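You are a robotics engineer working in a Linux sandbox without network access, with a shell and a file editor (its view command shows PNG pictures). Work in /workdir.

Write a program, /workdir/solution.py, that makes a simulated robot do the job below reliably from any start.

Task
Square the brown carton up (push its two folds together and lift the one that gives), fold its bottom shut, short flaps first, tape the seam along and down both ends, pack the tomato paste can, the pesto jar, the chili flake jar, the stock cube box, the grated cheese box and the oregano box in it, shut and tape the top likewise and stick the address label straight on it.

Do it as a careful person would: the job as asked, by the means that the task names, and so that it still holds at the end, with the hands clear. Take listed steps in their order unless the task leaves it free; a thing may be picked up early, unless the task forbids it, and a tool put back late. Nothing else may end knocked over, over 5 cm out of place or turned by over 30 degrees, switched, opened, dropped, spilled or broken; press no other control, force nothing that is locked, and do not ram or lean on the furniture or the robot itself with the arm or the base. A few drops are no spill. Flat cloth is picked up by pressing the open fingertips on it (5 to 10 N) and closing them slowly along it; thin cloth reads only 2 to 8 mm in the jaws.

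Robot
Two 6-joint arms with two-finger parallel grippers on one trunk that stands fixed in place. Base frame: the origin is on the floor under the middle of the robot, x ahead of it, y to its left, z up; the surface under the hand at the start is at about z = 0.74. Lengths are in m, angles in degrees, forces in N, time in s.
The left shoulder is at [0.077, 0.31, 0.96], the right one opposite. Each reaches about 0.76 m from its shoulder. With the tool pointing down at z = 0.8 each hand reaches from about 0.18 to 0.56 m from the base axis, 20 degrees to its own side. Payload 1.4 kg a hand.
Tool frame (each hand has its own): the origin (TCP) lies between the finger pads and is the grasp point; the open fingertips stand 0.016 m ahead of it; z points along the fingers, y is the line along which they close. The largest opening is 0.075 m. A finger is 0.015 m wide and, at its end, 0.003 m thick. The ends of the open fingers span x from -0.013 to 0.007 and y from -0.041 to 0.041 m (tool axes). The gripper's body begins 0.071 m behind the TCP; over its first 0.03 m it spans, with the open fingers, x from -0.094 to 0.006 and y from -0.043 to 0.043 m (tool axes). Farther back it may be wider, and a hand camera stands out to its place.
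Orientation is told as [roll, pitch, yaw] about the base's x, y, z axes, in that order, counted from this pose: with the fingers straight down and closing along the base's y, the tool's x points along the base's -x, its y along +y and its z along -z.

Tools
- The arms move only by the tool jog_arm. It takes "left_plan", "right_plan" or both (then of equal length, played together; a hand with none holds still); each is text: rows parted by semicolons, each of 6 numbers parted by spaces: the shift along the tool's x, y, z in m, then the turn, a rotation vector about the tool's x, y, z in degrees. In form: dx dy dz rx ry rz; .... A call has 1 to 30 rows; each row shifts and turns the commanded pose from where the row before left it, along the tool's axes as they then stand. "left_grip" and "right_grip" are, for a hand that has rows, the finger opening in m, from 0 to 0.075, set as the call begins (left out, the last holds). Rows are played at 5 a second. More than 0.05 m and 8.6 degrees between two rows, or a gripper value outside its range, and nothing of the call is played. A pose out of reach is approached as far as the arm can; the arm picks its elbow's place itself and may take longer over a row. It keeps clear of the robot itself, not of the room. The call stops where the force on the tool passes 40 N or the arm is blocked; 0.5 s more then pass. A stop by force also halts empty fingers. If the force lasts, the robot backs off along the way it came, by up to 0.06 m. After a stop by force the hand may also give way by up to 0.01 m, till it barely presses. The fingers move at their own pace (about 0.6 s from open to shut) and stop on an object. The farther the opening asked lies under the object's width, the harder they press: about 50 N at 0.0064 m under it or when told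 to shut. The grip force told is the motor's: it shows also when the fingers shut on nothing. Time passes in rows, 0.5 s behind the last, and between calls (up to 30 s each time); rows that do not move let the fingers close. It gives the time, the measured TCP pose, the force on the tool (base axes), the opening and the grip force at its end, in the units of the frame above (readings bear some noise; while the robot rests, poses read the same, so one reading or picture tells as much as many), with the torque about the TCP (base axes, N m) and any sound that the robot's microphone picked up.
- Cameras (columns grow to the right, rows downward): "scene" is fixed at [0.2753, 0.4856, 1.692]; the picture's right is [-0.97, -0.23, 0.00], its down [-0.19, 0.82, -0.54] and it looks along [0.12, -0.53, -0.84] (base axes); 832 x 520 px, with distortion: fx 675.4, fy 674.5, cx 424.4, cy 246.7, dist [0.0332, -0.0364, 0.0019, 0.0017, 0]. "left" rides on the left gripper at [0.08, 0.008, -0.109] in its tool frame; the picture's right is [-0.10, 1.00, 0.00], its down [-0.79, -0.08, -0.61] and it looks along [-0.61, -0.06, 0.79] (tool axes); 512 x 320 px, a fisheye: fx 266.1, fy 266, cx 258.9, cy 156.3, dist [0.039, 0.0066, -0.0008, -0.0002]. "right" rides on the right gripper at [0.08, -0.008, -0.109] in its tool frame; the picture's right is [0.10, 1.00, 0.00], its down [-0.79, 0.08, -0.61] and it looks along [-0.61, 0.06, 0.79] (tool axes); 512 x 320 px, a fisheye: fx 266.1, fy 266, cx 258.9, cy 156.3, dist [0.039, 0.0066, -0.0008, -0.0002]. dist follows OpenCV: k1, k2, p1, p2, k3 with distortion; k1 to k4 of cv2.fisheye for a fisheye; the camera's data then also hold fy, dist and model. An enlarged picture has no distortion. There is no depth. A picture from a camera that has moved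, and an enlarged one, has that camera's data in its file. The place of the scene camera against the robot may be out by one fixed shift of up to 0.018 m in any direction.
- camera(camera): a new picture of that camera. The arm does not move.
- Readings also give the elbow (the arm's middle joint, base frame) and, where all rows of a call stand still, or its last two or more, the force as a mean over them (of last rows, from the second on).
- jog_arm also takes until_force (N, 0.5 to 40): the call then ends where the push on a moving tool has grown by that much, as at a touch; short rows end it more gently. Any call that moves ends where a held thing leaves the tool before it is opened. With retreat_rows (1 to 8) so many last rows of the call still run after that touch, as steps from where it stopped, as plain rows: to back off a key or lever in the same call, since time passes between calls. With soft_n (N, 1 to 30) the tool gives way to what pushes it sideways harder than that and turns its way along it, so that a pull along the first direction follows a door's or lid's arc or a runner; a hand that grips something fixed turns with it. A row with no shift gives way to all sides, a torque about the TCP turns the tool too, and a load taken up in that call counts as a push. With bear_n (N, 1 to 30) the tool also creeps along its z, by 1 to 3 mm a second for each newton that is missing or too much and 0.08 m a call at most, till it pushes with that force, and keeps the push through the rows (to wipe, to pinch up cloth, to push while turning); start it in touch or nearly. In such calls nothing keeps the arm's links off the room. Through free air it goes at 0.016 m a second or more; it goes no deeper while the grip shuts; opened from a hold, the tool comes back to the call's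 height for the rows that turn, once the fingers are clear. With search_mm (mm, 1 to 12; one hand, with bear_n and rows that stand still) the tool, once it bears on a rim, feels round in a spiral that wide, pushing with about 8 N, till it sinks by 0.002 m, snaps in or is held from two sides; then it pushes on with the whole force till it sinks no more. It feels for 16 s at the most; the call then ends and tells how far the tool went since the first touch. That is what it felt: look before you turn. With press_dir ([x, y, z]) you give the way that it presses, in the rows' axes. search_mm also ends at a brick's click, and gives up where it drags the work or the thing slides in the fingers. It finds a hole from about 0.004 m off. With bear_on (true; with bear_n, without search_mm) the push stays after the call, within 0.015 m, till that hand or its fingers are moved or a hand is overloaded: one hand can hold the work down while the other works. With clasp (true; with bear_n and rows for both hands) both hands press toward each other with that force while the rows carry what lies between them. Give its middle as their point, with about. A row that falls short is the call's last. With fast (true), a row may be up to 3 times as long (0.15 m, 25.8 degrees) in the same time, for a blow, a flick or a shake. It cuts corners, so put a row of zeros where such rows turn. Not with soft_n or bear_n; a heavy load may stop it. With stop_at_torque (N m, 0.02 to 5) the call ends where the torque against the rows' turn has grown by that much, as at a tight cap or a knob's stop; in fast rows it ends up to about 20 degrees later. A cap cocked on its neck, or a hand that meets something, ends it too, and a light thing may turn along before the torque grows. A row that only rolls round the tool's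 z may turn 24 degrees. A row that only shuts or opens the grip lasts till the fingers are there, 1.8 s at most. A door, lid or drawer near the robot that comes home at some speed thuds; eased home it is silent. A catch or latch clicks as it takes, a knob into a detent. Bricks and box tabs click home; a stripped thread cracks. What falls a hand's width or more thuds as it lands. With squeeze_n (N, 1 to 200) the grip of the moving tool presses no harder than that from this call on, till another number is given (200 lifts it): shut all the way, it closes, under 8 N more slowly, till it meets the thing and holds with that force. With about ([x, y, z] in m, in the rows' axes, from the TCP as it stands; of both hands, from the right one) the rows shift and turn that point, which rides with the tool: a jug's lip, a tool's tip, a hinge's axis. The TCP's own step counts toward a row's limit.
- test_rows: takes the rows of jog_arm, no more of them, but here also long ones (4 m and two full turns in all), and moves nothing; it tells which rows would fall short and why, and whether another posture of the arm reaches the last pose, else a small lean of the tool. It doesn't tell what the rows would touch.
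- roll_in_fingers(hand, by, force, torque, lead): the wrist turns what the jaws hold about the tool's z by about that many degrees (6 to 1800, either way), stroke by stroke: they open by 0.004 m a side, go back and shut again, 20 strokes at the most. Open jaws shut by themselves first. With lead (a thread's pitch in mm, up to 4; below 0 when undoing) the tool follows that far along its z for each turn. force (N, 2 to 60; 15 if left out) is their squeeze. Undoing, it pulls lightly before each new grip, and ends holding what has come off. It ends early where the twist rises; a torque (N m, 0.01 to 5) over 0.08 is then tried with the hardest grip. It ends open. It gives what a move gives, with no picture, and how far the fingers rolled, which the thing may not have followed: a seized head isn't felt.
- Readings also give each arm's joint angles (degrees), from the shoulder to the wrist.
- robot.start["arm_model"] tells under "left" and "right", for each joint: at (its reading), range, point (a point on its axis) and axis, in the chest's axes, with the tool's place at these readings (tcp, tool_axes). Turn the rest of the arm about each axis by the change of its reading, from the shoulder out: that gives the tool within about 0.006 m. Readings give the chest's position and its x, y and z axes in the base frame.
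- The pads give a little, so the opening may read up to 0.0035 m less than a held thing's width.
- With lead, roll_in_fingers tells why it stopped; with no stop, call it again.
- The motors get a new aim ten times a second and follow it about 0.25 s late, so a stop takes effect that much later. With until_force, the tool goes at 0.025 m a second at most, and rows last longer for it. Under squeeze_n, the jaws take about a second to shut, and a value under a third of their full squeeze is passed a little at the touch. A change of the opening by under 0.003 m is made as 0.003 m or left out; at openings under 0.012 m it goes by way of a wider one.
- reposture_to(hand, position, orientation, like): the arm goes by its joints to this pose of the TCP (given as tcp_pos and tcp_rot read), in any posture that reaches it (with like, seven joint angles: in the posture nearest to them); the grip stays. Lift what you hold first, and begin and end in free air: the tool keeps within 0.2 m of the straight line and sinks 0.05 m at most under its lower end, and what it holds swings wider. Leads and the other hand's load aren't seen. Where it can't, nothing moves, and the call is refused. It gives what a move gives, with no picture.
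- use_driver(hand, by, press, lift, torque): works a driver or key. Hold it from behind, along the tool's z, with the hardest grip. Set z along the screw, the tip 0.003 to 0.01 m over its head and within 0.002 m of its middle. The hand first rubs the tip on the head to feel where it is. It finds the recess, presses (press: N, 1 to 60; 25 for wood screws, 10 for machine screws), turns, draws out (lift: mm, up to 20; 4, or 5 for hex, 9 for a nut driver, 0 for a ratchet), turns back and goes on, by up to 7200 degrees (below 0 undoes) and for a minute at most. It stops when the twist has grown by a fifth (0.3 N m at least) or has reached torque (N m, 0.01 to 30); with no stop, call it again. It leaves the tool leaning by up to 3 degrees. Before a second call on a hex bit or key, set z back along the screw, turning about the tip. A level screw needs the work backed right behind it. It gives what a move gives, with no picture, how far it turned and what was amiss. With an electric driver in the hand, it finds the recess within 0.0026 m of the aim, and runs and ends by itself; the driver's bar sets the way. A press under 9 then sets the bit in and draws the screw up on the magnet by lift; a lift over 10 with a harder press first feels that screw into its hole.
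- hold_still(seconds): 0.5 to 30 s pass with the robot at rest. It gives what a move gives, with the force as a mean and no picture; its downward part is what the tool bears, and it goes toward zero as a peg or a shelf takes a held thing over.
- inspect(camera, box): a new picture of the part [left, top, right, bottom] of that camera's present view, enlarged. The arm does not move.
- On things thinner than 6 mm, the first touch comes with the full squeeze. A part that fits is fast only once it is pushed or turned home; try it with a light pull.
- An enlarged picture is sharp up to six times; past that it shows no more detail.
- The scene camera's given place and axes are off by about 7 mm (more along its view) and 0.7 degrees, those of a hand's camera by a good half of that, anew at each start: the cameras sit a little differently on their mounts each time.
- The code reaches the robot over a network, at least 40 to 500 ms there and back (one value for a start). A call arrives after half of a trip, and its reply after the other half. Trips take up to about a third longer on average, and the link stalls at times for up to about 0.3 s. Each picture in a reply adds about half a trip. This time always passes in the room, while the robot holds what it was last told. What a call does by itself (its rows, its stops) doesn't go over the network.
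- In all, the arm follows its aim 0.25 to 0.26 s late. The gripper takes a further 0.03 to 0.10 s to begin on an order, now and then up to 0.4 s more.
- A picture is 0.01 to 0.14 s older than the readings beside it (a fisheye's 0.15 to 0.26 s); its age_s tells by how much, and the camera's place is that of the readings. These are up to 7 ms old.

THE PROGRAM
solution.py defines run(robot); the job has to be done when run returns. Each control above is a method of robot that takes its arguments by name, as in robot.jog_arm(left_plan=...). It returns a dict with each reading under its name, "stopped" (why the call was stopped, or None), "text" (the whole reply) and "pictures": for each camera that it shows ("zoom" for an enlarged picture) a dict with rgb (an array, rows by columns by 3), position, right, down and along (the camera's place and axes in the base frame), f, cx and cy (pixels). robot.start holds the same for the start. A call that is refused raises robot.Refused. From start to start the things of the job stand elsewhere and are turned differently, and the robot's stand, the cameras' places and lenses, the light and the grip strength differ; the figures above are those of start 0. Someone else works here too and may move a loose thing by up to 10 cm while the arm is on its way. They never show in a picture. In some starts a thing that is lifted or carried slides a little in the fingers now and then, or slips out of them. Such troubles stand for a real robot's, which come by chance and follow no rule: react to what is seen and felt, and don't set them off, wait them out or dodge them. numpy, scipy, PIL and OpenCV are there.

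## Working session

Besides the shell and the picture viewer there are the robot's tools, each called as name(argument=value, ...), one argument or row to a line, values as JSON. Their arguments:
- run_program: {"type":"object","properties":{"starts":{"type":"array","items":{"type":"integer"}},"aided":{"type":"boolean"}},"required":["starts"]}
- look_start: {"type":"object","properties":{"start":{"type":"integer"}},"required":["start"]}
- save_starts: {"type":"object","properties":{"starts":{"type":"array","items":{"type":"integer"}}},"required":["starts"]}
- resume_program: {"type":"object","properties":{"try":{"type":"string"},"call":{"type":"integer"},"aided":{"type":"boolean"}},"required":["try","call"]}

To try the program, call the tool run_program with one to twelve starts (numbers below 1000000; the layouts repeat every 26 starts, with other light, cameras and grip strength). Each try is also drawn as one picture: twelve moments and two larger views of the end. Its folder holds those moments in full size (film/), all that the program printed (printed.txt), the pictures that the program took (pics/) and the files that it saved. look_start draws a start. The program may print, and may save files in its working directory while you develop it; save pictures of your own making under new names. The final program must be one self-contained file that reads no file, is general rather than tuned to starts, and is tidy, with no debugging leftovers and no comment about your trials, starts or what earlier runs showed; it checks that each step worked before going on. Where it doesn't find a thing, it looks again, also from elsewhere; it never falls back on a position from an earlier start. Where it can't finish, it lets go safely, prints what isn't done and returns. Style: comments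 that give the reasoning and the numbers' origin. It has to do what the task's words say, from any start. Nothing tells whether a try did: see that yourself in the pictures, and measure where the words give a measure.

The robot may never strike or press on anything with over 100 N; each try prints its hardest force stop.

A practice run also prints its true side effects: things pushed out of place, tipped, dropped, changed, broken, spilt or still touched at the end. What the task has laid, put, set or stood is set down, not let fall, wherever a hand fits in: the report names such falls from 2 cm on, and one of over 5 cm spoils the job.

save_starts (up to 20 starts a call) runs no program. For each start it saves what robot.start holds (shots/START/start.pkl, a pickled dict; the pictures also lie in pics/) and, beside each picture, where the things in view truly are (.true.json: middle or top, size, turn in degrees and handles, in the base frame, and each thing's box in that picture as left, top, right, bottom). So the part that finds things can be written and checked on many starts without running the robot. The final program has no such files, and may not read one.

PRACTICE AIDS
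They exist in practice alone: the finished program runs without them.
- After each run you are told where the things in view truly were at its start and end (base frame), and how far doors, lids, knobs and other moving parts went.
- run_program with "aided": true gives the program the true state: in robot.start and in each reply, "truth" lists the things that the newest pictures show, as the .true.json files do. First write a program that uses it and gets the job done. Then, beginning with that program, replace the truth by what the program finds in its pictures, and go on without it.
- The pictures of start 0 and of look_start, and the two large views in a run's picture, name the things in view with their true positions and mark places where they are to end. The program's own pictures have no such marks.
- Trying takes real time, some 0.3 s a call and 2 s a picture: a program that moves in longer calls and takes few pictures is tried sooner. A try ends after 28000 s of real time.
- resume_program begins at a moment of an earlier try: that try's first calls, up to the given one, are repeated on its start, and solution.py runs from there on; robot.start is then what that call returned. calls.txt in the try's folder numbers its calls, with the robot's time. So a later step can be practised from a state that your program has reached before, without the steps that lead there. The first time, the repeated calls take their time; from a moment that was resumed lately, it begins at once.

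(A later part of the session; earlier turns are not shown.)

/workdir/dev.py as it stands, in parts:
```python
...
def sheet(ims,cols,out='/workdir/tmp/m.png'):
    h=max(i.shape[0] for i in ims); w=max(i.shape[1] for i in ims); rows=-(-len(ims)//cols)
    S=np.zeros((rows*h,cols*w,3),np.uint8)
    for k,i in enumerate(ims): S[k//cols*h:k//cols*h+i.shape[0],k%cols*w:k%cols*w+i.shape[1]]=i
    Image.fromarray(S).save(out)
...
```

run_program(
  starts=[0,3,6,9,12,17],
  aided=true,
)

```text
start 0: the program ran to its end; ended at 1114 s after 539 calls; force stops 0; side effects: none; picture: runs/149_start0/film.png
truly, at the start (base frame, m): brown carton middle [0.395, -0.124, 0.742], turned -94.0 degrees; tomato paste can middle [0.365, 0.223, 0.78], turned -102.0 degrees; brown carton inside top [0.35, -0.121, 0.828], turned -94.0 degrees; pesto jar middle [0.462, 0.211, 0.782], turned -97.0 degrees; chili flake jar middle [0.56, 0.2, 0.784], turned -92.0 degrees; stock cube box middle [0.353, 0.123, 0.764], turned -98.0 degrees; grated cheese box middle [0.451, 0.112, 0.778], turned -93.0 degrees; oregano box middle [0.548, 0.1, 0.774], turned -99.0 degrees; address label middle [0.52, -0.493, 0.815], turned -86.0 degrees; brown carton left bottom flap middle [0.307, -0.083, 0.749], turned to 0.0 degrees (shut 90.0, open 0.0); brown carton front bottom flap middle [0.301, -0.118, 0.742], turned to 0.0 degrees (shut 90.0, open 0.0); brown carton left wall middle [0.397, -0.089, 0.749], turned to 2.0 degrees (shut 90.0, open 0.0); brown carton back bottom flap middle [0.291, -0.288, 0.752], turned to 0.0 degrees (shut 90.0, open 0.0); brown carton back wall middle [0.385, -0.293, 0.752], turned to 178.0 degrees (shut 90.0, open 0.0); brown carton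 left top flap middle [0.487, -0.094, 0.749], turned to 0.0 degrees (shut 90.0, open 0.0); brown carton front top flap middle [0.489, -0.129, 0.742], turned to 0.0 degrees (shut 90.0, open 0.0)
truly, at the end (base frame, m): brown carton middle [0.356, -0.137, 0.876], turned -55.0 degrees; tomato paste can middle [0.363, 0.231, 0.78], turned -99.0 degrees; brown carton inside top [0.427, -0.087, 0.921], turned -55.0 degrees; pesto jar middle [0.461, 0.224, 0.782], turned -94.0 degrees; chili flake jar middle [0.559, 0.217, 0.784], turned -89.0 degrees; stock cube box middle [0.356, 0.131, 0.764], turned -95.0 degrees; grated cheese box middle [0.453, 0.125, 0.778], turned -90.0 degrees; oregano box middle [0.552, 0.119, 0.774], turned -96.0 degrees; address label middle [0.52, -0.493, 0.815], turned -86.0 degrees; red tape gun middle [0.389, -0.606, 0.778], turned 89.0 degrees; packing board middle [0.378, -0.604, 0.744], turned -90.0 degrees; label feeder middle [0.546, -0.491, 0.777], turned -86.0 degrees; red napkin middle [0.619, -0.709, 0.758], its own corners [[0.614, -0.794, 0.741], [0.532, -0.675, 0.741], [0.562, -0.663, 0.741], [0.718, -0.676, 0.741]], 29% lying open; goods board middle [0.457, 0.175, 0.744], turned -94.0 degrees; brown carton right wall middle [0.497, -0.188, 0.876], turned to 89.3 degrees (shut 90.0, open 0.0); blue t-shirt middle [0.648, 0.404, 0.784], its own corners (two of the hem, then the upper outer ends) [[0.759, 0.408, 0.743], [0.645, 0.405, 0.741], [0.748, 0.475, 0.741], [0.723, 0.345, 0.741]], the middle of its top edge [0.525, 0.436, 0.743], 12% lying open
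truly, parts that move: brown carton left bottom flap turns from 90 (shut) to 0 (open) degrees: 0 at the start, -1.6 to 148.7 on the way, 89.7 at the end; brown carton front bottom flap turns from 90 (shut) to 0 (open) degrees: 0 at the start, -1.9 to 90.3 on the way, 52.9 at the end; brown carton left wall turns from 90 (shut) to 0 (open) degrees: 2 at the start, 2 to 135 on the way, 89.3 at the end; brown carton back bottom flap turns from 90 (shut) to 0 (open) degrees: 0 at the start, -1.6 to 90.3 on the way, 52.7 at the end; brown carton back wall turns from 90 (shut) to 0 (open) degrees: 178 at the start, 45 to 178 on the way, 90.7 at the end; brown carton left top flap turns from 90 (shut) to 0 (open) degrees: 0 at the start, 0 to 0 on the way, 0 at the end; brown carton front top flap turns from 90 (shut) to 0 (open) degrees: 0 at the start, 0 to 0.3 on the way, 0.3 at the end; brown carton back top flap turns from 90 (shut) to 0 (open) degrees: 0 at the start, 0 to 0 on the way, 0 at the end

start 3: the program ran to its end; ended at 646 s after 303 calls; force stops 0; side effects: parcel gun on the floor; picture: runs/149_start3/film.png
truly, at the start (base frame, m): brown carton middle [0.511, 0.081, 0.742], turned -99.0 degrees; tomato paste can middle [0.445, 0.433, 0.78], turned -94.0 degrees; brown carton inside top [0.467, 0.088, 0.828], turned -99.0 degrees; pesto jar middle [0.543, 0.434, 0.782], turned -89.0 degrees; chili flake jar middle [0.641, 0.436, 0.784], turned -84.0 degrees; stock cube box middle [0.447, 0.333, 0.764], turned -90.0 degrees; grated cheese box middle [0.545, 0.334, 0.778], turned -85.0 degrees; oregano box middle [0.643, 0.336, 0.774], turned -91.0 degrees; address label middle [0.62, -0.287, 0.815], turned -73.0 degrees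; brown carton back bottom flap middle [0.391, -0.072, 0.752], turned to 0.0 degrees (shut 90.0, open 0.0); brown carton right bottom flap middle [0.389, -0.108, 0.745], turned to -0.0 degrees (shut 90.0, open 0.0); brown carton front bottom flap middle [0.418, 0.095, 0.742], turned to 0.0 degrees (shut 90.0, open 0.0); brown carton back wall middle [0.484, -0.087, 0.752], turned to 178.0 degrees (shut 90.0, open 0.0); brown carton left bottom flap middle [0.427, 0.13, 0.749], turned to 0.0 degrees (shut 90.0, open 0.0); brown carton left wall middle [0.516, 0.115, 0.749], turned to 2.0 degrees (shut 90.0, open 0.0); brown carton back top flap middle [0.576, -0.102, 0.752], turned to 0.0 degrees (shut 90.0, open 0.0)
truly, at the end (base frame, m): brown carton middle [0.38, -0.098, 0.876], turned -56.0 degrees; tomato paste can middle [0.445, 0.433, 0.78], turned -94.0 degrees; brown carton inside top [0.452, -0.05, 0.921], turned -56.0 degrees; pesto jar middle [0.543, 0.434, 0.782], turned -89.0 degrees; chili flake jar middle [0.641, 0.436, 0.784], turned -84.0 degrees; stock cube box middle [0.447, 0.333, 0.764], turned -90.0 degrees; grated cheese box middle [0.545, 0.334, 0.778], turned -85.0 degrees; oregano box middle [0.643, 0.336, 0.774], turned -91.0 degrees; address label middle [0.62, -0.287, 0.815], turned -73.0 degrees; brown carton left bottom flap middle [0.408, 0.018, 0.924], turned to 88.5 degrees (shut 90.0, open 0.0); brown carton front bottom flap middle [0.408, -0.079, 0.953], turned to 53.1 degrees (shut 90.0, open 0.0); brown carton left wall middle [0.384, 0.053, 0.876], turned to 91.0 degrees (shut 90.0, open 0.0); brown carton right bottom flap middle [0.494, -0.115, 0.924], turned to 88.3 degrees (shut 90.0, open 0.0); brown carton back bottom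 flap middle [0.494, -0.018, 0.953], turned to 53.1 degrees (shut 90.0, open 0.0); brown carton right wall middle [0.519, -0.15, 0.876], turned to 91.0 degrees (shut 90.0, open 0.0); brown carton back wall middle [0.523, 0.001, 0.876], turned to 89.0 degrees (shut 90.0, open 0.0)
truly, parts that move: brown carton back bottom flap turns from 90 (shut) to 0 (open) degrees: 0 at the start, 0 to 90.3 on the way, 53.1 at the end; brown carton right bottom flap turns from 90 (shut) to 0 (open) degrees: -0 at the start, -2 to 143.3 on the way, 88.3 at the end; brown carton front bottom flap turns from 90 (shut) to 0 (open) degrees: 0 at the start, 0 to 90.3 on the way, 53.1 at the end; brown carton back wall turns from 90 (shut) to 0 (open) degrees: 178 at the start, 45 to 178 on the way, 89 at the end; brown carton left bottom flap turns from 90 (shut) to 0 (open) degrees: 0 at the start, 0 to 146 on the way, 88.5 at the end; brown carton left wall turns from 90 (shut) to 0 (open) degrees: 2 at the start, 2 to 135 on the way, 91 at the end; brown carton back top flap turns from 90 (shut) to 0 (open) degrees: 0 at the start, 0 to 0 on the way, 0 at the end; brown carton right wall turns from 90 (shut) to 0 (open) degrees: 2 at the start, 2 to 135 on the way, 91 at the end

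start 6: the program ran to its end; ended at 777 s after 396 calls; force stops 0; side effects: supper napkin was pushed out of place; picture: runs/149_start6/film.png
truly, at the start (base frame, m): brown carton middle [0.431, 0.081, 0.742], turned -86.0 degrees; tomato paste can middle [0.504, 0.274, 0.78], turned 80.0 degrees; brown carton inside top [0.387, 0.078, 0.828], turned -86.0 degrees; pesto jar middle [0.406, 0.282, 0.782], turned 85.0 degrees; chili flake jar middle [0.308, 0.29, 0.784], turned 90.0 degrees; stock cube box middle [0.511, 0.374, 0.764], turned 84.0 degrees; grated cheese box middle [0.414, 0.381, 0.778], turned 89.0 degrees; oregano box middle [0.316, 0.389, 0.774], turned 83.0 degrees; address label middle [0.564, -0.337, 0.815], turned -95.0 degrees; brown carton back bottom flap middle [0.349, -0.095, 0.752], turned to 0.0 degrees (shut 90.0, open 0.0); goods board middle [0.41, 0.332, 0.744], turned 85.0 degrees; brown carton front bottom flap middle [0.338, 0.075, 0.742], turned to 0.0 degrees (shut 90.0, open 0.0); brown carton left bottom flap middle [0.339, 0.11, 0.749], turned to 0.0 degrees (shut 90.0, open 0.0); brown carton back wall middle [0.443, -0.089, 0.752], turned to 178.0 degrees (shut 90.0, open 0.0); brown carton left wall middle [0.429, 0.116, 0.749], turned to 2.0 degrees (shut 90.0, open 0.0); brown carton back top flap middle [0.536, -0.083, 0.752], turned to 0.0 degrees (shut 90.0, open 0.0)
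truly, at the end (base frame, m): brown carton middle [0.332, -0.003, 0.876], turned -91.0 degrees; tomato paste can middle [0.504, 0.274, 0.78], turned 80.0 degrees; pesto jar middle [0.406, 0.282, 0.782], turned 85.0 degrees; chili flake jar middle [0.308, 0.29, 0.784], turned 90.0 degrees; stock cube box middle [0.511, 0.374, 0.764], turned 84.0 degrees; grated cheese box middle [0.414, 0.381, 0.778], turned 89.0 degrees; oregano box middle [0.316, 0.389, 0.774], turned 83.0 degrees; address label middle [0.564, -0.337, 0.815], turned -95.0 degrees; brown carton left bottom flap middle [0.421, 0.077, 0.923], turned to 90.2 degrees (shut 90.0, open 0.0); brown carton left wall middle [0.421, 0.12, 0.876], turned to 91.9 degrees (shut 90.0, open 0.0); brown carton front bottom flap middle [0.366, -0.004, 0.953], turned to 52.9 degrees (shut 90.0, open 0.0); brown carton back bottom flap middle [0.471, 0.0, 0.953], turned to 52.9 degrees (shut 90.0, open 0.0); brown carton right bottom flap middle [0.416, -0.08, 0.924], turned to 88.9 degrees (shut 90.0, open 0.0); brown carton right wall middle [0.417, -0.124, 0.876], turned to 91.9 degrees (shut 90.0, open 0.0); brown carton left top flap middle [0.421, 0.12, 0.787], turned to 0.0 degrees (shut 90.0, open 0.0); brown carton back wall middle [0.505, 0.0, 0.876], turned to 88.1 degrees (shut 90.0, open 0.0)
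truly, parts that move: brown carton back bottom flap turns from 90 (shut) to 0 (open) degrees: 0 at the start, 0 to 90.3 on the way, 52.9 at the end; brown carton front bottom flap turns from 90 (shut) to 0 (open) degrees: 0 at the start, 0 to 90.3 on the way, 52.9 at the end; brown carton left bottom flap turns from 90 (shut) to 0 (open) degrees: 0 at the start, -0.4 to 149.4 on the way, 90.2 at the end; brown carton back wall turns from 90 (shut) to 0 (open) degrees: 178 at the start, 45 to 178 on the way, 88.1 at the end; brown carton left wall turns from 90 (shut) to 0 (open) degrees: 2 at the start, 2 to 135 on the way, 91.9 at the end; brown carton back top flap turns from 90 (shut) to 0 (open) degrees: 0 at the start, 0 to 1.8 on the way, 1.8 at the end; brown carton right bottom flap turns from 90 (shut) to 0 (open) degrees: -0 at the start, -1.2 to 145.8 on the way, 88.9 at the end; brown carton left top flap turns from 90 (shut) to 0 (open) degrees: 0 at the start, 0 to 0 on the way, 0 at the end

start 9: the program ran to its end; ended at 603 s after 272 calls; force stops 0; side effects: none; picture: runs/149_start9/film.png
truly, at the start (base frame, m): brown carton middle [0.481, -0.006, 0.742], turned -71.0 degrees; tomato paste can middle [0.365, 0.324, 0.78], turned -99.0 degrees; brown carton inside top [0.439, -0.02, 0.828], turned -71.0 degrees; pesto jar middle [0.463, 0.316, 0.782], turned -94.0 degrees; chili flake jar middle [0.56, 0.309, 0.784], turned -89.0 degrees; stock cube box middle [0.357, 0.224, 0.764], turned -95.0 degrees; grated cheese box middle [0.455, 0.217, 0.778], turned -90.0 degrees; oregano box middle [0.553, 0.209, 0.774], turned -96.0 degrees; address label middle [0.573, -0.378, 0.815], turned -72.0 degrees; brown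 carton front bottom flap middle [0.392, -0.036, 0.742], turned to 0.0 degrees (shut 90.0, open 0.0); brown carton left bottom flap middle [0.384, -0.002, 0.749], turned to 0.0 degrees (shut 90.0, open 0.0); goods board middle [0.459, 0.267, 0.744], turned -94.0 degrees; brown carton back bottom flap middle [0.447, -0.197, 0.752], turned to 0.0 degrees (shut 90.0, open 0.0); brown carton left wall middle [0.47, 0.028, 0.749], turned to 2.0 degrees (shut 90.0, open 0.0); brown carton back wall middle [0.536, -0.167, 0.752], turned to 178.0 degrees (shut 90.0, open 0.0); brown carton left top flap middle [0.555, 0.057, 0.749], turned to 0.0 degrees (shut 90.0, open 0.0)
truly, at the end (base frame, m): brown carton middle [0.37, -0.174, 0.876], turned -56.0 degrees; tomato paste can middle [0.365, 0.324, 0.78], turned -99.0 degrees; brown carton inside top [0.442, -0.126, 0.921], turned -56.0 degrees; pesto jar middle [0.463, 0.316, 0.782], turned -94.0 degrees; chili flake jar middle [0.56, 0.309, 0.784], turned -89.0 degrees; stock cube box middle [0.357, 0.224, 0.764], turned -95.0 degrees; grated cheese box middle [0.455, 0.217, 0.778], turned -90.0 degrees; oregano box middle [0.553, 0.209, 0.774], turned -96.0 degrees; address label middle [0.573, -0.378, 0.815], turned -72.0 degrees; brown carton front bottom flap middle [0.399, -0.155, 0.953], turned to 53.2 degrees (shut 90.0, open 0.0); brown carton left bottom flap middle [0.398, -0.059, 0.924], turned to 89.2 degrees (shut 90.0, open 0.0); brown carton left wall middle [0.373, -0.024, 0.876], turned to 90.9 degrees (shut 90.0, open 0.0); brown carton right bottom flap middle [0.484, -0.191, 0.923], turned to 90.0 degrees (shut 90.0, open 0.0); brown carton back bottom flap middle [0.484, -0.095, 0.953], turned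 to 53.1 degrees (shut 90.0, open 0.0); brown carton right wall middle [0.509, -0.226, 0.876], turned to 90.9 degrees (shut 90.0, open 0.0); brown carton back wall middle [0.512, -0.075, 0.876], turned to 89.1 degrees (shut 90.0, open 0.0)
truly, parts that move: brown carton front bottom flap turns from 90 (shut) to 0 (open) degrees: 0 at the start, 0 to 90.3 on the way, 53.2 at the end; brown carton left bottom flap turns from 90 (shut) to 0 (open) degrees: 0 at the start, -1.4 to 147.2 on the way, 89.2 at the end; brown carton back bottom flap turns from 90 (shut) to 0 (open) degrees: 0 at the start, 0 to 90.3 on the way, 53.1 at the end; brown carton left wall turns from 90 (shut) to 0 (open) degrees: 2 at the start, 2 to 135 on the way, 90.9 at the end; brown carton back wall turns from 90 (shut) to 0 (open) degrees: 178 at the start, 45 to 178 on the way, 89.1 at the end; brown carton left top flap turns from 90 (shut) to 0 (open) degrees: 0 at the start, 0 to 0 on the way, 0 at the end; brown carton right bottom flap turns from 90 (shut) to 0 (open) degrees: -0 at the start, -0 to 148.8 on the way, 90 at the end; brown carton front top flap turns from 90 (shut) to 0 (open) degrees: 0 at the start, 0 to 1.2 on the way, 0.5 at the end

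start 12: the program ran to its end; ended at 628 s after 256 calls; force stops 0; side effects: none; picture: runs/149_start12/film.png
truly, at the start (base frame, m): brown carton middle [0.463, 0.03, 0.742], turned -65.0 degrees; tomato paste can middle [0.362, 0.371, 0.78], turned -94.0 degrees; brown carton inside top [0.422, 0.011, 0.828], turned -65.0 degrees; pesto jar middle [0.46, 0.373, 0.782], turned -89.0 degrees; chili flake jar middle [0.558, 0.374, 0.784], turned -84.0 degrees; stock cube box middle [0.364, 0.271, 0.764], turned -90.0 degrees; grated cheese box middle [0.462, 0.273, 0.778], turned -85.0 degrees; oregano box middle [0.56, 0.274, 0.774], turned -91.0 degrees; address label middle [0.554, -0.37, 0.815], turned -80.0 degrees; brown carton left bottom flap middle [0.366, 0.024, 0.749], turned to 0.0 degrees (shut 90.0, open 0.0); brown carton front bottom flap middle [0.377, -0.01, 0.742], turned to 0.0 degrees (shut 90.0, open 0.0); brown carton back bottom flap middle [0.448, -0.164, 0.752], turned to 0.0 degrees (shut 90.0, open 0.0); brown carton left wall middle [0.448, 0.062, 0.749], turned to 2.0 degrees (shut 90.0, open 0.0); brown carton back wall middle [0.534, -0.125, 0.752], turned to 178.0 degrees (shut 90.0, open 0.0); goods board middle [0.461, 0.323, 0.744], turned -89.0 degrees; brown carton left top flap middle [0.53, 0.099, 0.749], turned to 0.0 degrees (shut 90.0, open 0.0)
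truly, at the end (base frame, m): brown carton middle [0.369, -0.172, 0.876], turned -57.0 degrees; tomato paste can middle [0.362, 0.371, 0.78], turned -94.0 degrees; brown carton inside top [0.442, -0.125, 0.921], turned -57.0 degrees; pesto jar middle [0.46, 0.373, 0.782], turned -89.0 degrees; chili flake jar middle [0.558, 0.374, 0.784], turned -84.0 degrees; stock cube box middle [0.364, 0.271, 0.764], turned -90.0 degrees; grated cheese box middle [0.462, 0.273, 0.778], turned -85.0 degrees; oregano box middle [0.56, 0.274, 0.774], turned -91.0 degrees; address label middle [0.554, -0.37, 0.815], turned -80.0 degrees; brown carton front bottom flap middle [0.398, -0.153, 0.953], turned to 53.2 degrees (shut 90.0, open 0.0); brown carton left bottom flap middle [0.399, -0.055, 0.923], turned to 90.7 degrees (shut 90.0, open 0.0); brown carton left wall middle [0.374, -0.02, 0.876], turned to 91.9 degrees (shut 90.0, open 0.0); brown carton back bottom flap middle [0.483, -0.091, 0.953], turned to 53.1 degrees (shut 90.0, open 0.0); brown carton right bottom flap middle [0.482, -0.189, 0.923], turned to 90.6 degrees (shut 90.0, open 0.0); brown carton back wall middle [0.512, -0.072, 0.876], turned to 88.1 degrees (shut 90.0, open 0.0); brown carton left top flap middle [0.374, -0.02, 0.787], turned to -0.0 degrees (shut 90.0, open 0.0)
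truly, parts that move: brown carton left bottom flap turns from 90 (shut) to 0 (open) degrees: 0 at the start, 0 to 149.6 on the way, 90.7 at the end; brown carton front bottom flap turns from 90 (shut) to 0 (open) degrees: 0 at the start, -1.4 to 90.3 on the way, 53.2 at the end; brown carton back bottom flap turns from 90 (shut) to 0 (open) degrees: 0 at the start, -1.1 to 90.3 on the way, 53.1 at the end; brown carton left wall turns from 90 (shut) to 0 (open) degrees: 2 at the start, 2 to 135 on the way, 91.9 at the end; brown carton back wall turns from 90 (shut) to 0 (open) degrees: 178 at the start, 45 to 178 on the way, 88.1 at the end; brown carton left top flap turns from 90 (shut) to 0 (open) degrees: 0 at the start, 0 to 0 on the way, -0 at the end; brown carton right bottom flap turns from 90 (shut) to 0 (open) degrees: -0 at the start, -0.6 to 149.6 on the way, 90.6 at the end; brown carton front top flap turns from 90 (shut) to 0 (open) degrees: 0 at the start, 0 to 1.4 on the way, 1.1 at the end

start 17: the program ran to its end; ended at 602 s after 283 calls; force stops 0; side effects: parcel gun on the floor; picture: runs/149_start17/film.png
truly, at the start (base frame, m): brown carton middle [0.493, 0.009, 0.742], turned -82.0 degrees; tomato paste can middle [0.459, 0.319, 0.78], turned -99.0 degrees; brown carton inside top [0.449, 0.003, 0.828], turned -82.0 degrees; pesto jar middle [0.557, 0.311, 0.782], turned -94.0 degrees; chili flake jar middle [0.654, 0.304, 0.784], turned -89.0 degrees; stock cube box middle [0.451, 0.219, 0.764], turned -95.0 degrees; grated cheese box middle [0.549, 0.212, 0.778], turned -90.0 degrees; oregano box middle [0.647, 0.204, 0.774], turned -96.0 degrees; address label middle [0.63, -0.381, 0.815],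 turned -81.0 degrees; brown carton front bottom flap middle [0.4, -0.004, 0.742], turned to 0.0 degrees (shut 90.0, open 0.0); brown carton left bottom flap middle [0.399, 0.031, 0.749], turned to 0.0 degrees (shut 90.0, open 0.0); brown carton back bottom flap middle [0.423, -0.172, 0.752], turned to 0.0 degrees (shut 90.0, open 0.0); brown carton right bottom flap middle [0.432, -0.206, 0.745], turned to -0.0 degrees (shut 90.0, open 0.0); brown carton left wall middle [0.488, 0.044, 0.749], turned to 2.0 degrees (shut 90.0, open 0.0); brown carton back wall middle [0.516, -0.159, 0.752], turned to 178.0 degrees (shut 90.0, open 0.0); brown carton right wall middle [0.521, -0.194, 0.745], turned to 2.0 degrees (shut 90.0, open 0.0)
truly, at the end (base frame, m): brown carton middle [0.427, -0.163, 0.876], turned -52.0 degrees; pesto jar middle [0.557, 0.311, 0.782], turned -94.0 degrees; chili flake jar middle [0.654, 0.304, 0.784], turned -89.0 degrees; stock cube box middle [0.451, 0.219, 0.764], turned -95.0 degrees; grated cheese box middle [0.549, 0.212, 0.778], turned -90.0 degrees; oregano box middle [0.647, 0.204, 0.774], turned -96.0 degrees; address label middle [0.63, -0.381, 0.815], turned -81.0 degrees; brown carton left bottom flap middle [0.448, -0.05, 0.923], turned to 90.7 degrees (shut 90.0, open 0.0); brown carton left wall middle [0.423, -0.015, 0.876], turned to 88.3 degrees (shut 90.0, open 0.0); brown carton front bottom flap middle [0.454, -0.142, 0.953], turned to 53.2 degrees (shut 90.0, open 0.0); brown carton back bottom flap middle [0.54, -0.082, 0.953], turned to 53.1 degrees (shut 90.0, open 0.0); brown carton left top flap middle [0.423, -0.015, 0.787], turned to -0.0 degrees (shut 90.0, open 0.0); brown carton back wall middle [0.567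, -0.061, 0.876], turned to 91.7 degrees (shut 90.0, open 0.0); brown carton right bottom flap middle [0.546, -0.173, 0.924], turned to 88.7 degrees (shut 90.0, open 0.0); brown carton back top flap middle [0.566, -0.062, 0.783], turned to 2.2 degrees (shut 90.0, open 0.0); brown carton right wall middle [0.572, -0.208, 0.876], turned to 88.3 degrees (shut 90.0, open 0.0)
truly, parts that move: brown carton front bottom flap turns from 90 (shut) to 0 (open) degrees: 0 at the start, 0 to 90.3 on the way, 53.2 at the end; brown carton left bottom flap turns from 90 (shut) to 0 (open) degrees: 0 at the start, -1.1 to 149.8 on the way, 90.7 at the end; brown carton back bottom flap turns from 90 (shut) to 0 (open) degrees: 0 at the start, 0 to 90.3 on the way, 53.1 at the end; brown carton right bottom flap turns from 90 (shut) to 0 (open) degrees: -0 at the start, -1.1 to 144.4 on the way, 88.7 at the end; brown carton left wall turns from 90 (shut) to 0 (open) degrees: 2 at the start, 2 to 135 on the way, 88.3 at the end; brown carton back wall turns from 90 (shut) to 0 (open) degrees: 178 at the start, 45 to 178 on the way, 91.7 at the end; brown carton right wall turns from 90 (shut) to 0 (open) degrees: 2 at the start, 2 to 135 on the way, 88.3 at the end; brown carton left top flap turns from 90 (shut) to 0 (open) degrees: 0 at the start, 0 to 0 on the way, -0 at the end
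```

```bash
cd /workdir; for d in runs/149*; do echo "### $d"; grep -v "LOOK\|== fallen\|gun gap 0.02[12]\|gap lifted 0.02[12]\|bring_gun_nearer (" $d/out.txt | sed 's/\[glance[^]]*\]//g' | cut -c1-150; done
```

```text
### runs/149_start0
DROP 0.77 585,-437,1009
[tape 119][tape 147]297 GUN 716,-361,763 94,1,-18
297 drag (-0.155,-0.0414,0) 0.693
[tape 126][tape 121]316 GUN 591,-384,769 114,-1,-6
316 drag (-0.0953,-0.055,0) 0.928
[tape 137][tape 137]334 GUN 553,-385,766 152,-2,-6
334 drag (-0.058,0.0155,0) 0.93
[tape 131][tape 136]352 GUN 502,-368,766 152,0,-2
352 grip (30,15,0,0) 0.671 to (0.392,-0.654,0.772) 89.4 1
[tape 144][tape 158]377 GUN 399,-655,774 88,-1,-11
BACK [ 0.392 -0.654  0.772] 89 [0.384, -0.605, 0.778]
DROP 0.58 539,-528,979
[tape 103][tape 106]436 GUN 630,-344,761 164,-4,89
436 drag (-0.155,-0.0414,0) 0.946
[tape 102][tape 106]454 GUN 467,-362,767 175,-6,90
454 grip (0,-90,0,0) 1 to (0.391,-0.654,0.786) 88.3 0.766
459 gun gap 0.0337
   STOP 461 stopped in row 5 (right hand): the held thing left the tool; the comma
     r 5 rows; aims -8,57,65,66,88,-3 -8,56,65,67,88,-3 -8,55,64,69,88,-3 read -8,55,0,65,68,88,-3 tcp 456,-356,807 F 3,0,0 from -8,60,67,59,88,-3
Backing off: stopped in row 5 (right hand): the held thing left the tool; the commanded pose is now the measured one
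[tape 102][tape 101]484 GUN 458,-360,768 175,-7,80
484 grip (0,-60,0,0) 0.87 to (0.394,-0.654,0.775) 88.3 0.985
489 gun gap 0.0386
491 gap lifted 0.0386
   ! 500 right hand out of reach, approached as far as the arm can row 1 (row 1: the arm can't take that pose from this posture; short by 0.0 m and 3.
     r 5 rows; aims -63,53,93,3,46,41 -63,53,93,3,46,41 read -8,55,0,65,68,88,-3 tcp 456,-356,807 F 3,0,0 from -63,53,93,3,46,41
Backing off: right hand out of reach, approached as far as the arm can
[tape 131][tape 163]524 GUN 406,-656,774 88,0,-14
BACK [ 0.395 -0.654  0.772] 88 [0.389, -0.606, 0.778]
[tape 9][tape 9][tape 9][tape 9]FAILED Trouble('the tape gun is not to be seen') search:1566 < seek:1569 < find_gun:1698 < look_at_gun:2319 < run:3553
### runs/149_start12
DROP 0.34 500,-485,990
[tape 63][tape 114]203 GUN 588,-600,782 101,-21,-90
Backing off: the arms find no way to do it
[tape 108][tape 116]225 GUN 587,-600,781 101,-20,-90
Backing off: the arms find no way to do it
[tape 120][tape 117]245 GUN 584,-598,787 102,-19,-101
Backing off: the arms find no way to do it
LOST
### runs/149_start17
DROP 0.54 464,-473,1081
[tape 33][tape 51][tape 48][tape 70]209 GUN 729,-551,823 134,-54,-70
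209 drag (-0.058,-0.0155,0) 0.729
Backing off: the right hand is held up at [ 0.68 -0.51  0.93]
[tape 48][tape 58][tape 48][tape 57][tape 54]Backing off: the tape gun is not to be seen
[tape 52][tape 43][tape 43][tape 44][tape 39]Backing off: the tape gun is not to be seen
LOST
### runs/149_start3
DROP 0.34 381,-435,995
[tape 41][tape 28][tape 30][tape 47][tape 49][tape 48][tape 49][tape 36]Backing off: the tape gun is not to be seen
[tape 36][tape 40][tape 33][tape 35]Backing off: the tape gun is not to be seen
[tape 41][tape 41][tape 38][tape 50][tape 43][tape 43][tape 45][tape 48]Backing off: the tape gun is not to be seen
LOST
### runs/149_start6
DROP 0.31 405,-511,966
[tape 74][tape 149]218 GUN 426,-496,772 139,2,2
218 grip (0,0,0,0) 1 to (0.392,-0.536,0.772) 75.4 1
   STOP 226 stopped in row 8 (right hand): the held thing left the tool; the comma
     r 8 rows; aims -39,43,82,56,87,50 -40,42,83,55,86,56 -42,42,85,55,86,62 read -40,42,0,84,55,86,58 tcp 396,-524,822 F 2,-2,-1 from -29,48,74,59,91
Backing off: stopped in row 8 (right hand): the held thing left the tool; the commanded pose is now the measured one
[tape 139][tape 143]249 GUN 413,-518,782 98,0,-4
249 grip (0,0,0,0) 1 to (0.392,-0.536,0.772) 75.4 1
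[tape 141][tape 155]274 GUN 397,-539,773 75,1,-9
BACK [ 0.392 -0.536  0.772] 75 [0.392, -0.484, 0.778]
DROP 0.76 572,-369,1104
[tape 81][tape 79]314 GUN 720,-568,811 143,-48,-122
314 drag (-0.106,0.0285,0) 0.732
Backing off: the right hand is held up at [ 0.66 -0.51  0.92]
[tape 97][tape 100]341 GUN 674,-580,797 179,-5,-168
341 drag (-0.0424,0.0424,0) 0.876
Backing off: the right hand is held up at [ 0.6  -0.56  0.82]
[tape 80][tape 85]365 GUN 670,-580,800 176,-12,-169
365 slide (0.422,0,0) 1.27
370 felt {-0.00267 -0.00295}
381 drag (-0.0424,0.0424,0) 0.876
Backing off: the right hand is held up at [ 0.59 -0.56  0.84]
LOST
### runs/149_start9
DROP 0.72 521,-407,1161
[tape 39][tape 47][tape 94]220 GUN 568,-755,768 174,-8,-161
Backing off: the arms find no way to do it
[tape 104][tape 103]240 GUN 566,-745,785 171,-16,-150
Backing off: the arms find no way to do it
[tape 104][tape 104]260 GUN 558,-754,772 174,-4,124
Backing off: the arms find no way to do it
LOST
```

```bash
cd /workdir && for d in runs/1[0-3][0-9]_*; do n=$(wc -l < $d/calls.txt 2>/dev/null || echo 0); if [ $n -gt 450 ] && ! grep -q "^resume" $d/out.txt 2>/dev/null; then echo -n "x"; cat $d/out.txt $d/printed.txt 2>/dev/null | grep -i "right hand): the held\|slipped in the" | head -1 | cut -c1-70 | sed "s|^|\n$d |"; fi; done; echo; grep -n "def route" -A48 src/bot.py | cut -c1-140; export PYTHONPATH=$PYTHONPATH:/workdir; python3 - <<'P'
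from dev import *
fs=sorted(glob.glob('runs/149_start0/pics/*_right.png'),key=lambda f:int(os.path.basename(f).split('_')[0]))[-8:]
sheet([cv2.resize(np.array(Image.open(f).convert('RGB')),(320,200),interpolation=cv2.INTER_AREA) for f in fs],4)
P
```

```text
xxxxxxxxxxxxxxxxxxxxxxxxxxx
runs/108_start81    STOP 748 stopped in row 1 (right hand): the held thing left the too
xxxxxxxxxxxxxxxxxxxxxxxxxxx
runs/124_start164    STOP 796 stopped in row 1 (right hand): the held thing left the too
xxxxxxxxxxxxxxxxxxxxxxx
runs/131_start216    STOP 835 stopped in row 3 (right hand): the held thing left the too
xxx
runs/131_start229 [glance 75 75 d-2,0]   STOP 598 stopped in row 1 (right hand): the hel
xxxxxxxxxxxxxxxxxx
runs/136_start280 Backing off: the tape gun has slipped in the fingers
xxx
runs/136_start284 Backing off: stopped in row 23 (right hand): the held thing left the t
xxxxxxxxxxxx
266:    def route(self, hand, goal, obstacles, room, grip=None):
267-        """Poses to pass through, or None.  Near its ends a way may be as tight as those ends are."""
268-        arm, other = self.arms[hand], self.arms[OTHER[hand]].balls()
269-        start, gap = arm.goal.T, max(arm.gap, grip or 0)
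270-        if arm.margin(goal) < 0.5:
271-            return None
272-
273-        def free(T):
274-            balls = arm.balls(T, gap)
275-            return min(clearance(balls, obstacles), apart(balls, other) - 0.01, body_room(balls) + 0.005)
276-
277-        ends = [(T[:3, 3], free(T)) for T in (start, goal)]
278-
279-        def needed(away, there):
280-            # Where an end lies within an obstacle, the way has to come out quickly, or it could go through thin ones.
281-            return min(max(there, 0) + 0.1 * away, there + (0.5 if room > 0.015 else 0.15) * away) - 0.002
282-
283-        def is_open(q):
284-            T = forward(hand, q)
285-            return free(T) >= min([room] + [needed(np.linalg.norm(T[:3, 3] - p), there) for p, there in ends])
286-
287-        def grow(tree, target):
288-            """Lead the way that ends nearest to the target on towards it; tells whether it got there."""
289-            way = min(tree, key=lambda w: np.linalg.norm((w[-1] - target) / JOINT_STEP))
290-            leg = joint_leg(way[-1], target)[1:]
291-            reached = list(itertools.takewhile(is_open, leg))
292-            if reached and arm.margin(forward(hand, reached[-1])) > 1:
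293-                tree.append(way + reached[-1:])
294-                return len(reached) == len(leg)
295-
296-        def shortest(way):
297-            skips = (i for i in range(len(way) - 1, 1, -1) if all(map(is_open, joint_leg(way[0], way[i]))))
298-            return way[:1] + shortest(way[next(skips, 1):]) if len(way) > 2 else way
299-
300-        # Two trees of ways grow from the ends till they can be joined: at first each climbs to where there is
301-        # most room, then they branch by chance, mostly near their ends or an easy posture.
302-        trees = [[inverse(hand, start)]], [[inverse(hand, goal)]]
303-        if all(map(is_open, joint_leg(trees[0][0][0], trees[1][0][0]))):
304-            return [start, goal]
305-        climbed = [start, goal]
306-        for attempt in range(900):
307-            side = attempt % 2
308-            near, far = trees[side], trees[1 - side]
309-            if attempt < 16:
310-                climbed[side] = way_up(arm, climbed[side], gap, arm.load, obstacles, 0.015)[-1]
311-                target = inverse(hand, climbed[side])
312-            else:
313-                around = near[CHANCE.integers(len(near))][-1] if CHANCE.random() < 0.7 else inverse(hand, parked(hand))
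314-                target = np.clip(around + CHANCE.normal(size=6) * JOINT_STEP * CHANCE.choice((2, 6)), Q_LOW + 6, Q_HIGH - 6)
```

View /workdir/tmp/m.png

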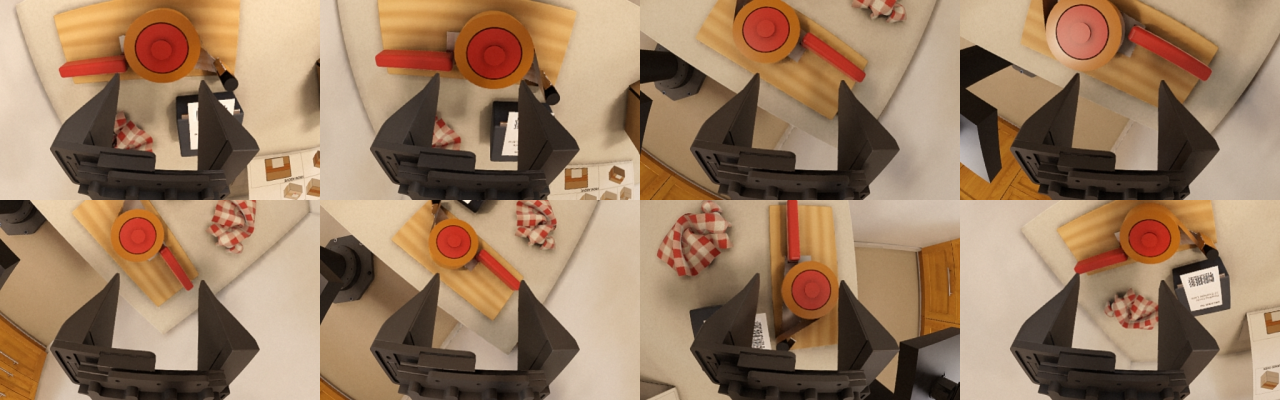

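```bash
cd /workdir && grep -n "^def find_gun" -B14 -A14 src/survey.py | cut -c1-140; grep -n "^def find(" -A40 src/find.py | cut -c1-140; grep -n "def screened\|def shows" -A12 src/cam.py | cut -c1-140; tail -22 runs/149_start0/out.txt | cut -c1-150; sed -n 314,335p src/bot.py | cut -c1-140
```

```text
21-            for hand, arm in job.arms.items():
22-                frames = [T for T in lookouts(arm, middle, -Z, (0.27, 0.4), 40 + 5 * attempt)[attempt::3]
23-                          if is_free(arm, T, job.around(), job.arms[OTHER[hand]].balls())]
24-                for T in spread_out(hand, frames, 6):
25-                    job.travel({hand: T}, rest=2)
26-                    views.append(bot.picture(hand))
27-                job.park(hand)
28-            job.carton = Carton(calibrate(bot, views, find_flat_carton(views)))
29-            return views
30-        except Trouble as trouble:
31-            print('Looking again:', trouble)
32-    raise Trouble('the flat carton cannot be made out')
33-
34-
35:def find_gun(job, views, low=(0.2, -0.8), high=(0.62, -0.3), angles=range(40, 141, 5), enough=0.4):
36-    """It lies on its side at the right, its handle to the outside."""
37-    T = job.seek(RIGHT, 'tape gun', views, GUN_TOPS, low, high, angles, enough)
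38-    job.gun = refine(views, GUN_TOPS, T)[0] @ pose(NO_SHIFT, np.diag([1.0, -1.0, -1.0]))
39-    job.gun[2, 3] = GUN_HEIGHT
40-    job.things.update(gun_solids(job.gun))
41-
42-
43-def find_label(job, views, low=(0.4, -0.7), high=(0.78, -0.1)):
44-    """Its free edge points roughly at the robot."""
45-    T = job.seek(RIGHT, 'label', views, LABEL_TOPS, low, high, range(-60, 61, 5))
46-    T = refine(views, LABEL_TOPS, T)[0]
47-    job.label = T @ pose((-LABEL_LENGTH / 2, 0, LABEL_HEIGHT - T[2, 3]))
48-    job.things['feeder'] = job.label @ pose((0.082, 0, -0.0375)), vec(0.06, 0.059, 0.0375)
49-    job.things['label'] = job.label @ pose((0.015, 0, 0)), vec(0.015, LABEL_WIDTH / 2, 0.002)
48:def find(views, parts, low, high, angles=(0,), taken=(), cell=0.002):
49-    """Score (edges times colour, 1 at best) and pose of a thing whose origin lies between low and high."""
50-    size = max(np.linalg.norm(T[:2, 3]) + np.linalg.norm(half) for (T, half), _ in parts) + 2 * cell
51-    grid, n = Grid(np.subtract(low, size), np.add(high, size), cell), int(size / cell)
52-    maps = [evidence(views, grid, T[2, 3], colour) for (T, _), colour in parts]
53-    allowed = np.all((grid.xy >= low) & (grid.xy <= high), -1) & grid.clear_of(taken)
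54-    best = (-np.inf, None)
55-    for angle in angles:
56-        score = 0.0
57-        for ((T, half), colour), layers in zip(parts, maps):
58-            points, out = ring(half, cell / 2)
59-            cells = np.rint((points + T[:3, 3]) @ rot(Z, angle)[:2].T / cell).astype(int) + n
60-            doubled = 2 * (np.arctan2(out[:, 1], out[:, 0]) + math.radians(angle))
61-            kernels = np.zeros((3, 2 * n + 1, 2 * n + 1), np.float32)
62-            for kernel, values in zip(kernels, (np.cos(doubled), np.sin(doubled))):
63-                np.add.at(kernel, tuple(cells.T), values / len(cells))
64-            cv2.fillConvexPoly(kernels[2], cv2.convexHull(cells[:, ::-1].astype(np.int32)), 1)
65-            kernels[2] /= kernels[2].sum()
66-            cosines, sines, filled = (cv2.filter2D(m, -1, k) for m, k in zip(layers, kernels))
67-            score = score + (cosines + sines) * (np.sqrt(np.abs(filled)) if colour else 1) / len(parts)
68-        i = np.unravel_index(np.argmax(np.where(allowed, score, -np.inf)), allowed.shape)
69-        best = max(best, (score[i], pose((*grid.xy[i], 0), rot(Z, angle))), key=first)
70-    return best
71-
72-
73-def refine(views, parts, T):
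74-    """The pose fitted to the tops' edges (its z is how much higher they lie), and the share of edges found."""
75-    def moved(x):
76-        return pose(T[:3, 3] + x[:3], rot(Z, x[3]) @ T[:3, :3])
77-
78-    x, hits, counts = fit_outline(views, lambda x: ([(moved(x) @ F, half) for (F, half), _ in parts], [v.T for v in views]),
79-                                  np.zeros(4), (0.004, 0.004, 0.003, 4), (4, 3), any_edge, rims)
80-    return moved(x), max(hits / counts)
81-
82-
83-def confirm(views, parts, T, reach, turns=(0,)):
84-    """The pose within `reach` of T at which the views show the parts; None if they do not, or better farther off."""
85-    (score, found), (rival, _) = (find(views, parts, T[:2, 3] - r, T[:2, 3] + r, yaw_of(T) + np.array(turns))
86-                                  for r in (reach, 0.035))
87-    trace('glance', None, '%d' % (100 * rival), score, found[:3, 3] - T[:3, 3])  #D
88-    return shifted(found, T[2, 3] * Z) if score > max(0.16, 0.85 * rival) else None
79:    def shows(self, points):
80-        unscreened = ray_hits(self.T[:3, 3], points.reshape(-1, 3) - self.T[:3, 3], self.screens) > 1
81-        return self.visible(self.project(points)) & unscreened.reshape(points.shape[:-1])
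436 drag (-0.155,-0.0414,0) 0.946
[tape 102][tape 106]454 GUN 467,-362,767 175,-6,90
454 bring_gun_nearer (0.43,-0.0866,35) 1
454 grip (0,-90,0,0) 1 to (0.391,-0.654,0.786) 88.3 0.766
459 gun gap 0.0337
   STOP 461 stopped in row 5 (right hand): the held thing left the tool; the comma
     r 5 rows; aims -8,57,65,66,88,-3 -8,56,65,67,88,-3 -8,55,64,69,88,-3 read -8,55,0,65,68,88,-3 tcp 456,-356,807 F 3,0,0 from -8,60,67,59,88,-3
Backing off: stopped in row 5 (right hand): the held thing left the tool; the commanded pose is now the measured one
475 LOOK91 156,156 k1 429,-87,35 sh90 52,87,54,89/-1,0,1,3 
[tape 102][tape 101]484 GUN 458,-360,768 175,-7,80
484 bring_gun_nearer (0.429,-0.0874,35) 0.87
484 grip (0,-60,0,0) 0.87 to (0.394,-0.654,0.775) 88.3 0.985
489 gun gap 0.0386
491 gap lifted 0.0386
[glance gun 0 d0,0]   ! 500 right hand out of reach, approached as far as the arm can row 1 (row 1: the arm can't take that pose from this posture; sh
     r 5 rows; aims -63,53,93,3,46,41 -63,53,93,3,46,41 read -8,55,0,65,68,88,-3 tcp 456,-356,807 F 3,0,0 from -63,53,93,3,46,41
Backing off: right hand out of reach, approached as far as the arm can
513 LOOK90 85,85 k1 429,-90,34 sh90 53,88,52,88/0,-0,1,3 
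515 LOOK87 173,173 k1 430,-90,35 sh90 53,87,52,89/-0,0,1,3 
[tape 131][tape 163]524 GUN 406,-656,774 88,0,-14
BACK [ 0.395 -0.654  0.772] 88 [0.389, -0.606, 0.778]
[tape 9][tape 9][tape 9][tape 9]FAILED Trouble('the tape gun is not to be seen') search:1566 < seek:1569 < find_gun:1698 < look_at_gun:2319 < run:3553
                target = np.clip(around + CHANCE.normal(size=6) * JOINT_STEP * CHANCE.choice((2, 6)), Q_LOW + 6, Q_HIGH - 6)
            grow(near, target)
            if grow(far, near[-1][-1]):
                way = shortest((near[-1] + far[-1][-2::-1])[::1 - 2 * side])
                return [start] + [forward(hand, q) for q in way[1:-1]] + [goal]
        return None

    def close(self, hand, gap):
        """Shut the fingers to that gap.  The jolt of a first touch may halt them; then they go on from there."""
        try:
            self.move({hand: [self.arms[hand].goal]}, {hand: gap}, rest=2)
        except Trouble:
            self.move({hand: [self.arms[hand].goal]}, {hand: gap}, rest=2)

    def wait(self, seconds):
        self.call('hold_still', seconds=seconds)


def parked(hand):
    return pose([0.3, 0.42 * SIDE[hand], 1.06], rot(Z, 10 * SIDE[hand]) @ rot(Y, -30) @ DOWN)
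```

```bash
cd /workdir && grep -n "def picture" -A16 src/bot.py | cut -c1-140; grep -n "^def evidence" -A22 src/find.py | cut -c1-140; grep -n "def __init__" -A14 src/cam.py | cut -c1-140; grep -n "GUN_TOPS *=" -A3 src/*.py | cut -c1-160; grep -n "def yaw_of" -A3 src/*.py; ls runs/149_start0/pics | sort -n | tail -18 | grep png | tr '\n' ' '; ls runs/149_start0 | grep -v views_0[0-3]
```

```text
127:    def picture(self, camera):
128-        view = View(self.call('camera', camera=camera)['pictures'][camera], self.gains[camera])
129-        view.hand = camera if camera in HANDS else None
130-        if view.hand:
131-            view.q = self.arms[camera].bent()
132-            view.T = self.arms[camera].camera()
133-        view.hide(np.vstack([arm.balls(arm.tool()) for arm in self.arms.values()]))
134-        return view
135-
136-    def play(self, aims, grips=None, persist=True, **options):
137-        """Send motor angles, one set a row; raises Trouble if the arms are stopped."""
138-        for hand, grip in (grips or {}).items():
139-            self.arms[hand].grip = options[hand + '_grip'] = grip
140-        for start in range(0, max(map(len, aims.values())), 30):
141-            for hand, rows in aims.items():
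142-                frames = [forward(hand, q) for q in [self.arms[hand].aim] + rows[start:start + 30]]
143-                steps = [inv(a) @ b for a, b in zip(frames, frames[1:])]
32:def evidence(views, grid, height, colour):
33-    """What the views agree on at that height: edges (their direction as a doubled angle) and that colour."""
34-    maps, weights = 0.0, 0.0
35-    for view in views:
36-        rgb, visible = grid.lay(view, height)
37-        gx, gy = (cv2.Sobel(np.log(rgb + 8), -1, a, b, scale=0.125) for a, b in ((0, 1), (1, 0)))
38-        xx, xy, yy = (gx * gx).sum(2), (gx * gy).sum(2), (gy * gy).sum(2)
39-        strength = xx + yy + 0.05 ** 2
40-        away = np.linalg.norm(grid.xy - view.T[:2, 3], axis=2) ** 2 + (view.T[2, 3] - height) ** 2
41-        weight = cv2.erode(visible.astype(np.uint8), None) * (view.T[2, 3] - height) / away ** 2
42-        alike = likeness(rgb, colour) if colour else 0 * xx
43-        maps = maps + weight * np.array([(xx - yy) / strength, 2 * xy / strength, alike])
44-        weights = weights + weight
45-    return (maps / (weights + 1.0)).astype(np.float32)
46-
47-
48-def find(views, parts, low, high, angles=(0,), taken=(), cell=0.002):
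49-    """Score (edges times colour, 1 at best) and pose of a thing whose origin lies between low and high."""
50-    size = max(np.linalg.norm(T[:2, 3]) + np.linalg.norm(half) for (T, half), _ in parts) + 2 * cell
51-    grid, n = Grid(np.subtract(low, size), np.add(high, size), cell), int(size / cell)
52-    maps = [evidence(views, grid, T[2, 3], colour) for (T, _), colour in parts]
53-    allowed = np.all((grid.xy >= low) & (grid.xy <= high), -1) & grid.clear_of(taken)
54-    best = (-np.inf, None)
6:    def __init__(self, pic, gains=1.0):
7-        self.rgb = np.clip(np.rint(pic['rgb'] * gains), 0, 255).astype(np.uint8)
8-        self.smooth = cv2.GaussianBlur(self.rgb.astype(np.float32), (0, 0), 0.7)
9-        self.h, self.w = self.rgb.shape[:2]
10-        U, _, Vt = np.linalg.svd(np.column_stack([pic['right'], pic['down'], pic['along']]))
11-        self.T = pose(pic['position'], U @ Vt)
12-        self.f = vec(pic['f'], pic.get('fy', pic['f']))
13-        self.c = vec(pic['cx'], pic['cy'])
14-        self.hidden, self.screens = np.zeros((self.h, self.w), np.uint8), []       # what blocks the sight: pixels, boxes
15-        self.model = pic.get('model')
16-        self.dist = np.asarray(pic.get('dist', np.zeros(5)), float)
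17-
18-    def _distort(self, xy):
19-        if self.model != 'radial':
20-            return xy
src/survey.py:3:GUN_TOPS = [part(0.085, 0.027, 0.805, 0.073, 0, RED), part(-0.037, 0, 0.793, 0.127, 0.0215, RED)]      # core and handle
src/survey.py-4-LABEL_TOPS = [part(0, 0, 0.815, 0.114, 0.076, WHITE), part(0.03, 0, 0.815, 0.106, 0.114, DARK)]        # label and feeder
src/survey.py-5-
src/survey.py-6-
src/shape.py:154:def yaw_of(T):
src/shape.py-155-    return math.degrees(math.atan2(T[1, 0], T[0, 0]))
572_right.png 574_right.png 576_scene.png 578_right.png 580_right.png 582_right.png 584_right.png 587_right.png 589_right.png calls.txt
ck_117.00_0.2965.pkl
ck_330.90_0.4255.pkl
ck_406.20_0.3596.pkl
ck_459.40_0.3520.pkl
ck_534.10_0.3753.pkl
ck_622.20_0.4461.pkl
ck_897.50_0.3983.pkl
film
film.png
out.txt
pics
printed.txt
solution.py
views_0426_carton.pkl
views_0436_fallen.pkl
views_0454_fallen.pkl
views_0475_carton.pkl
views_0484_fallen.pkl
views_0513_carton.pkl
views_0515_carton.pkl
views_0524_fallen.pkl
```

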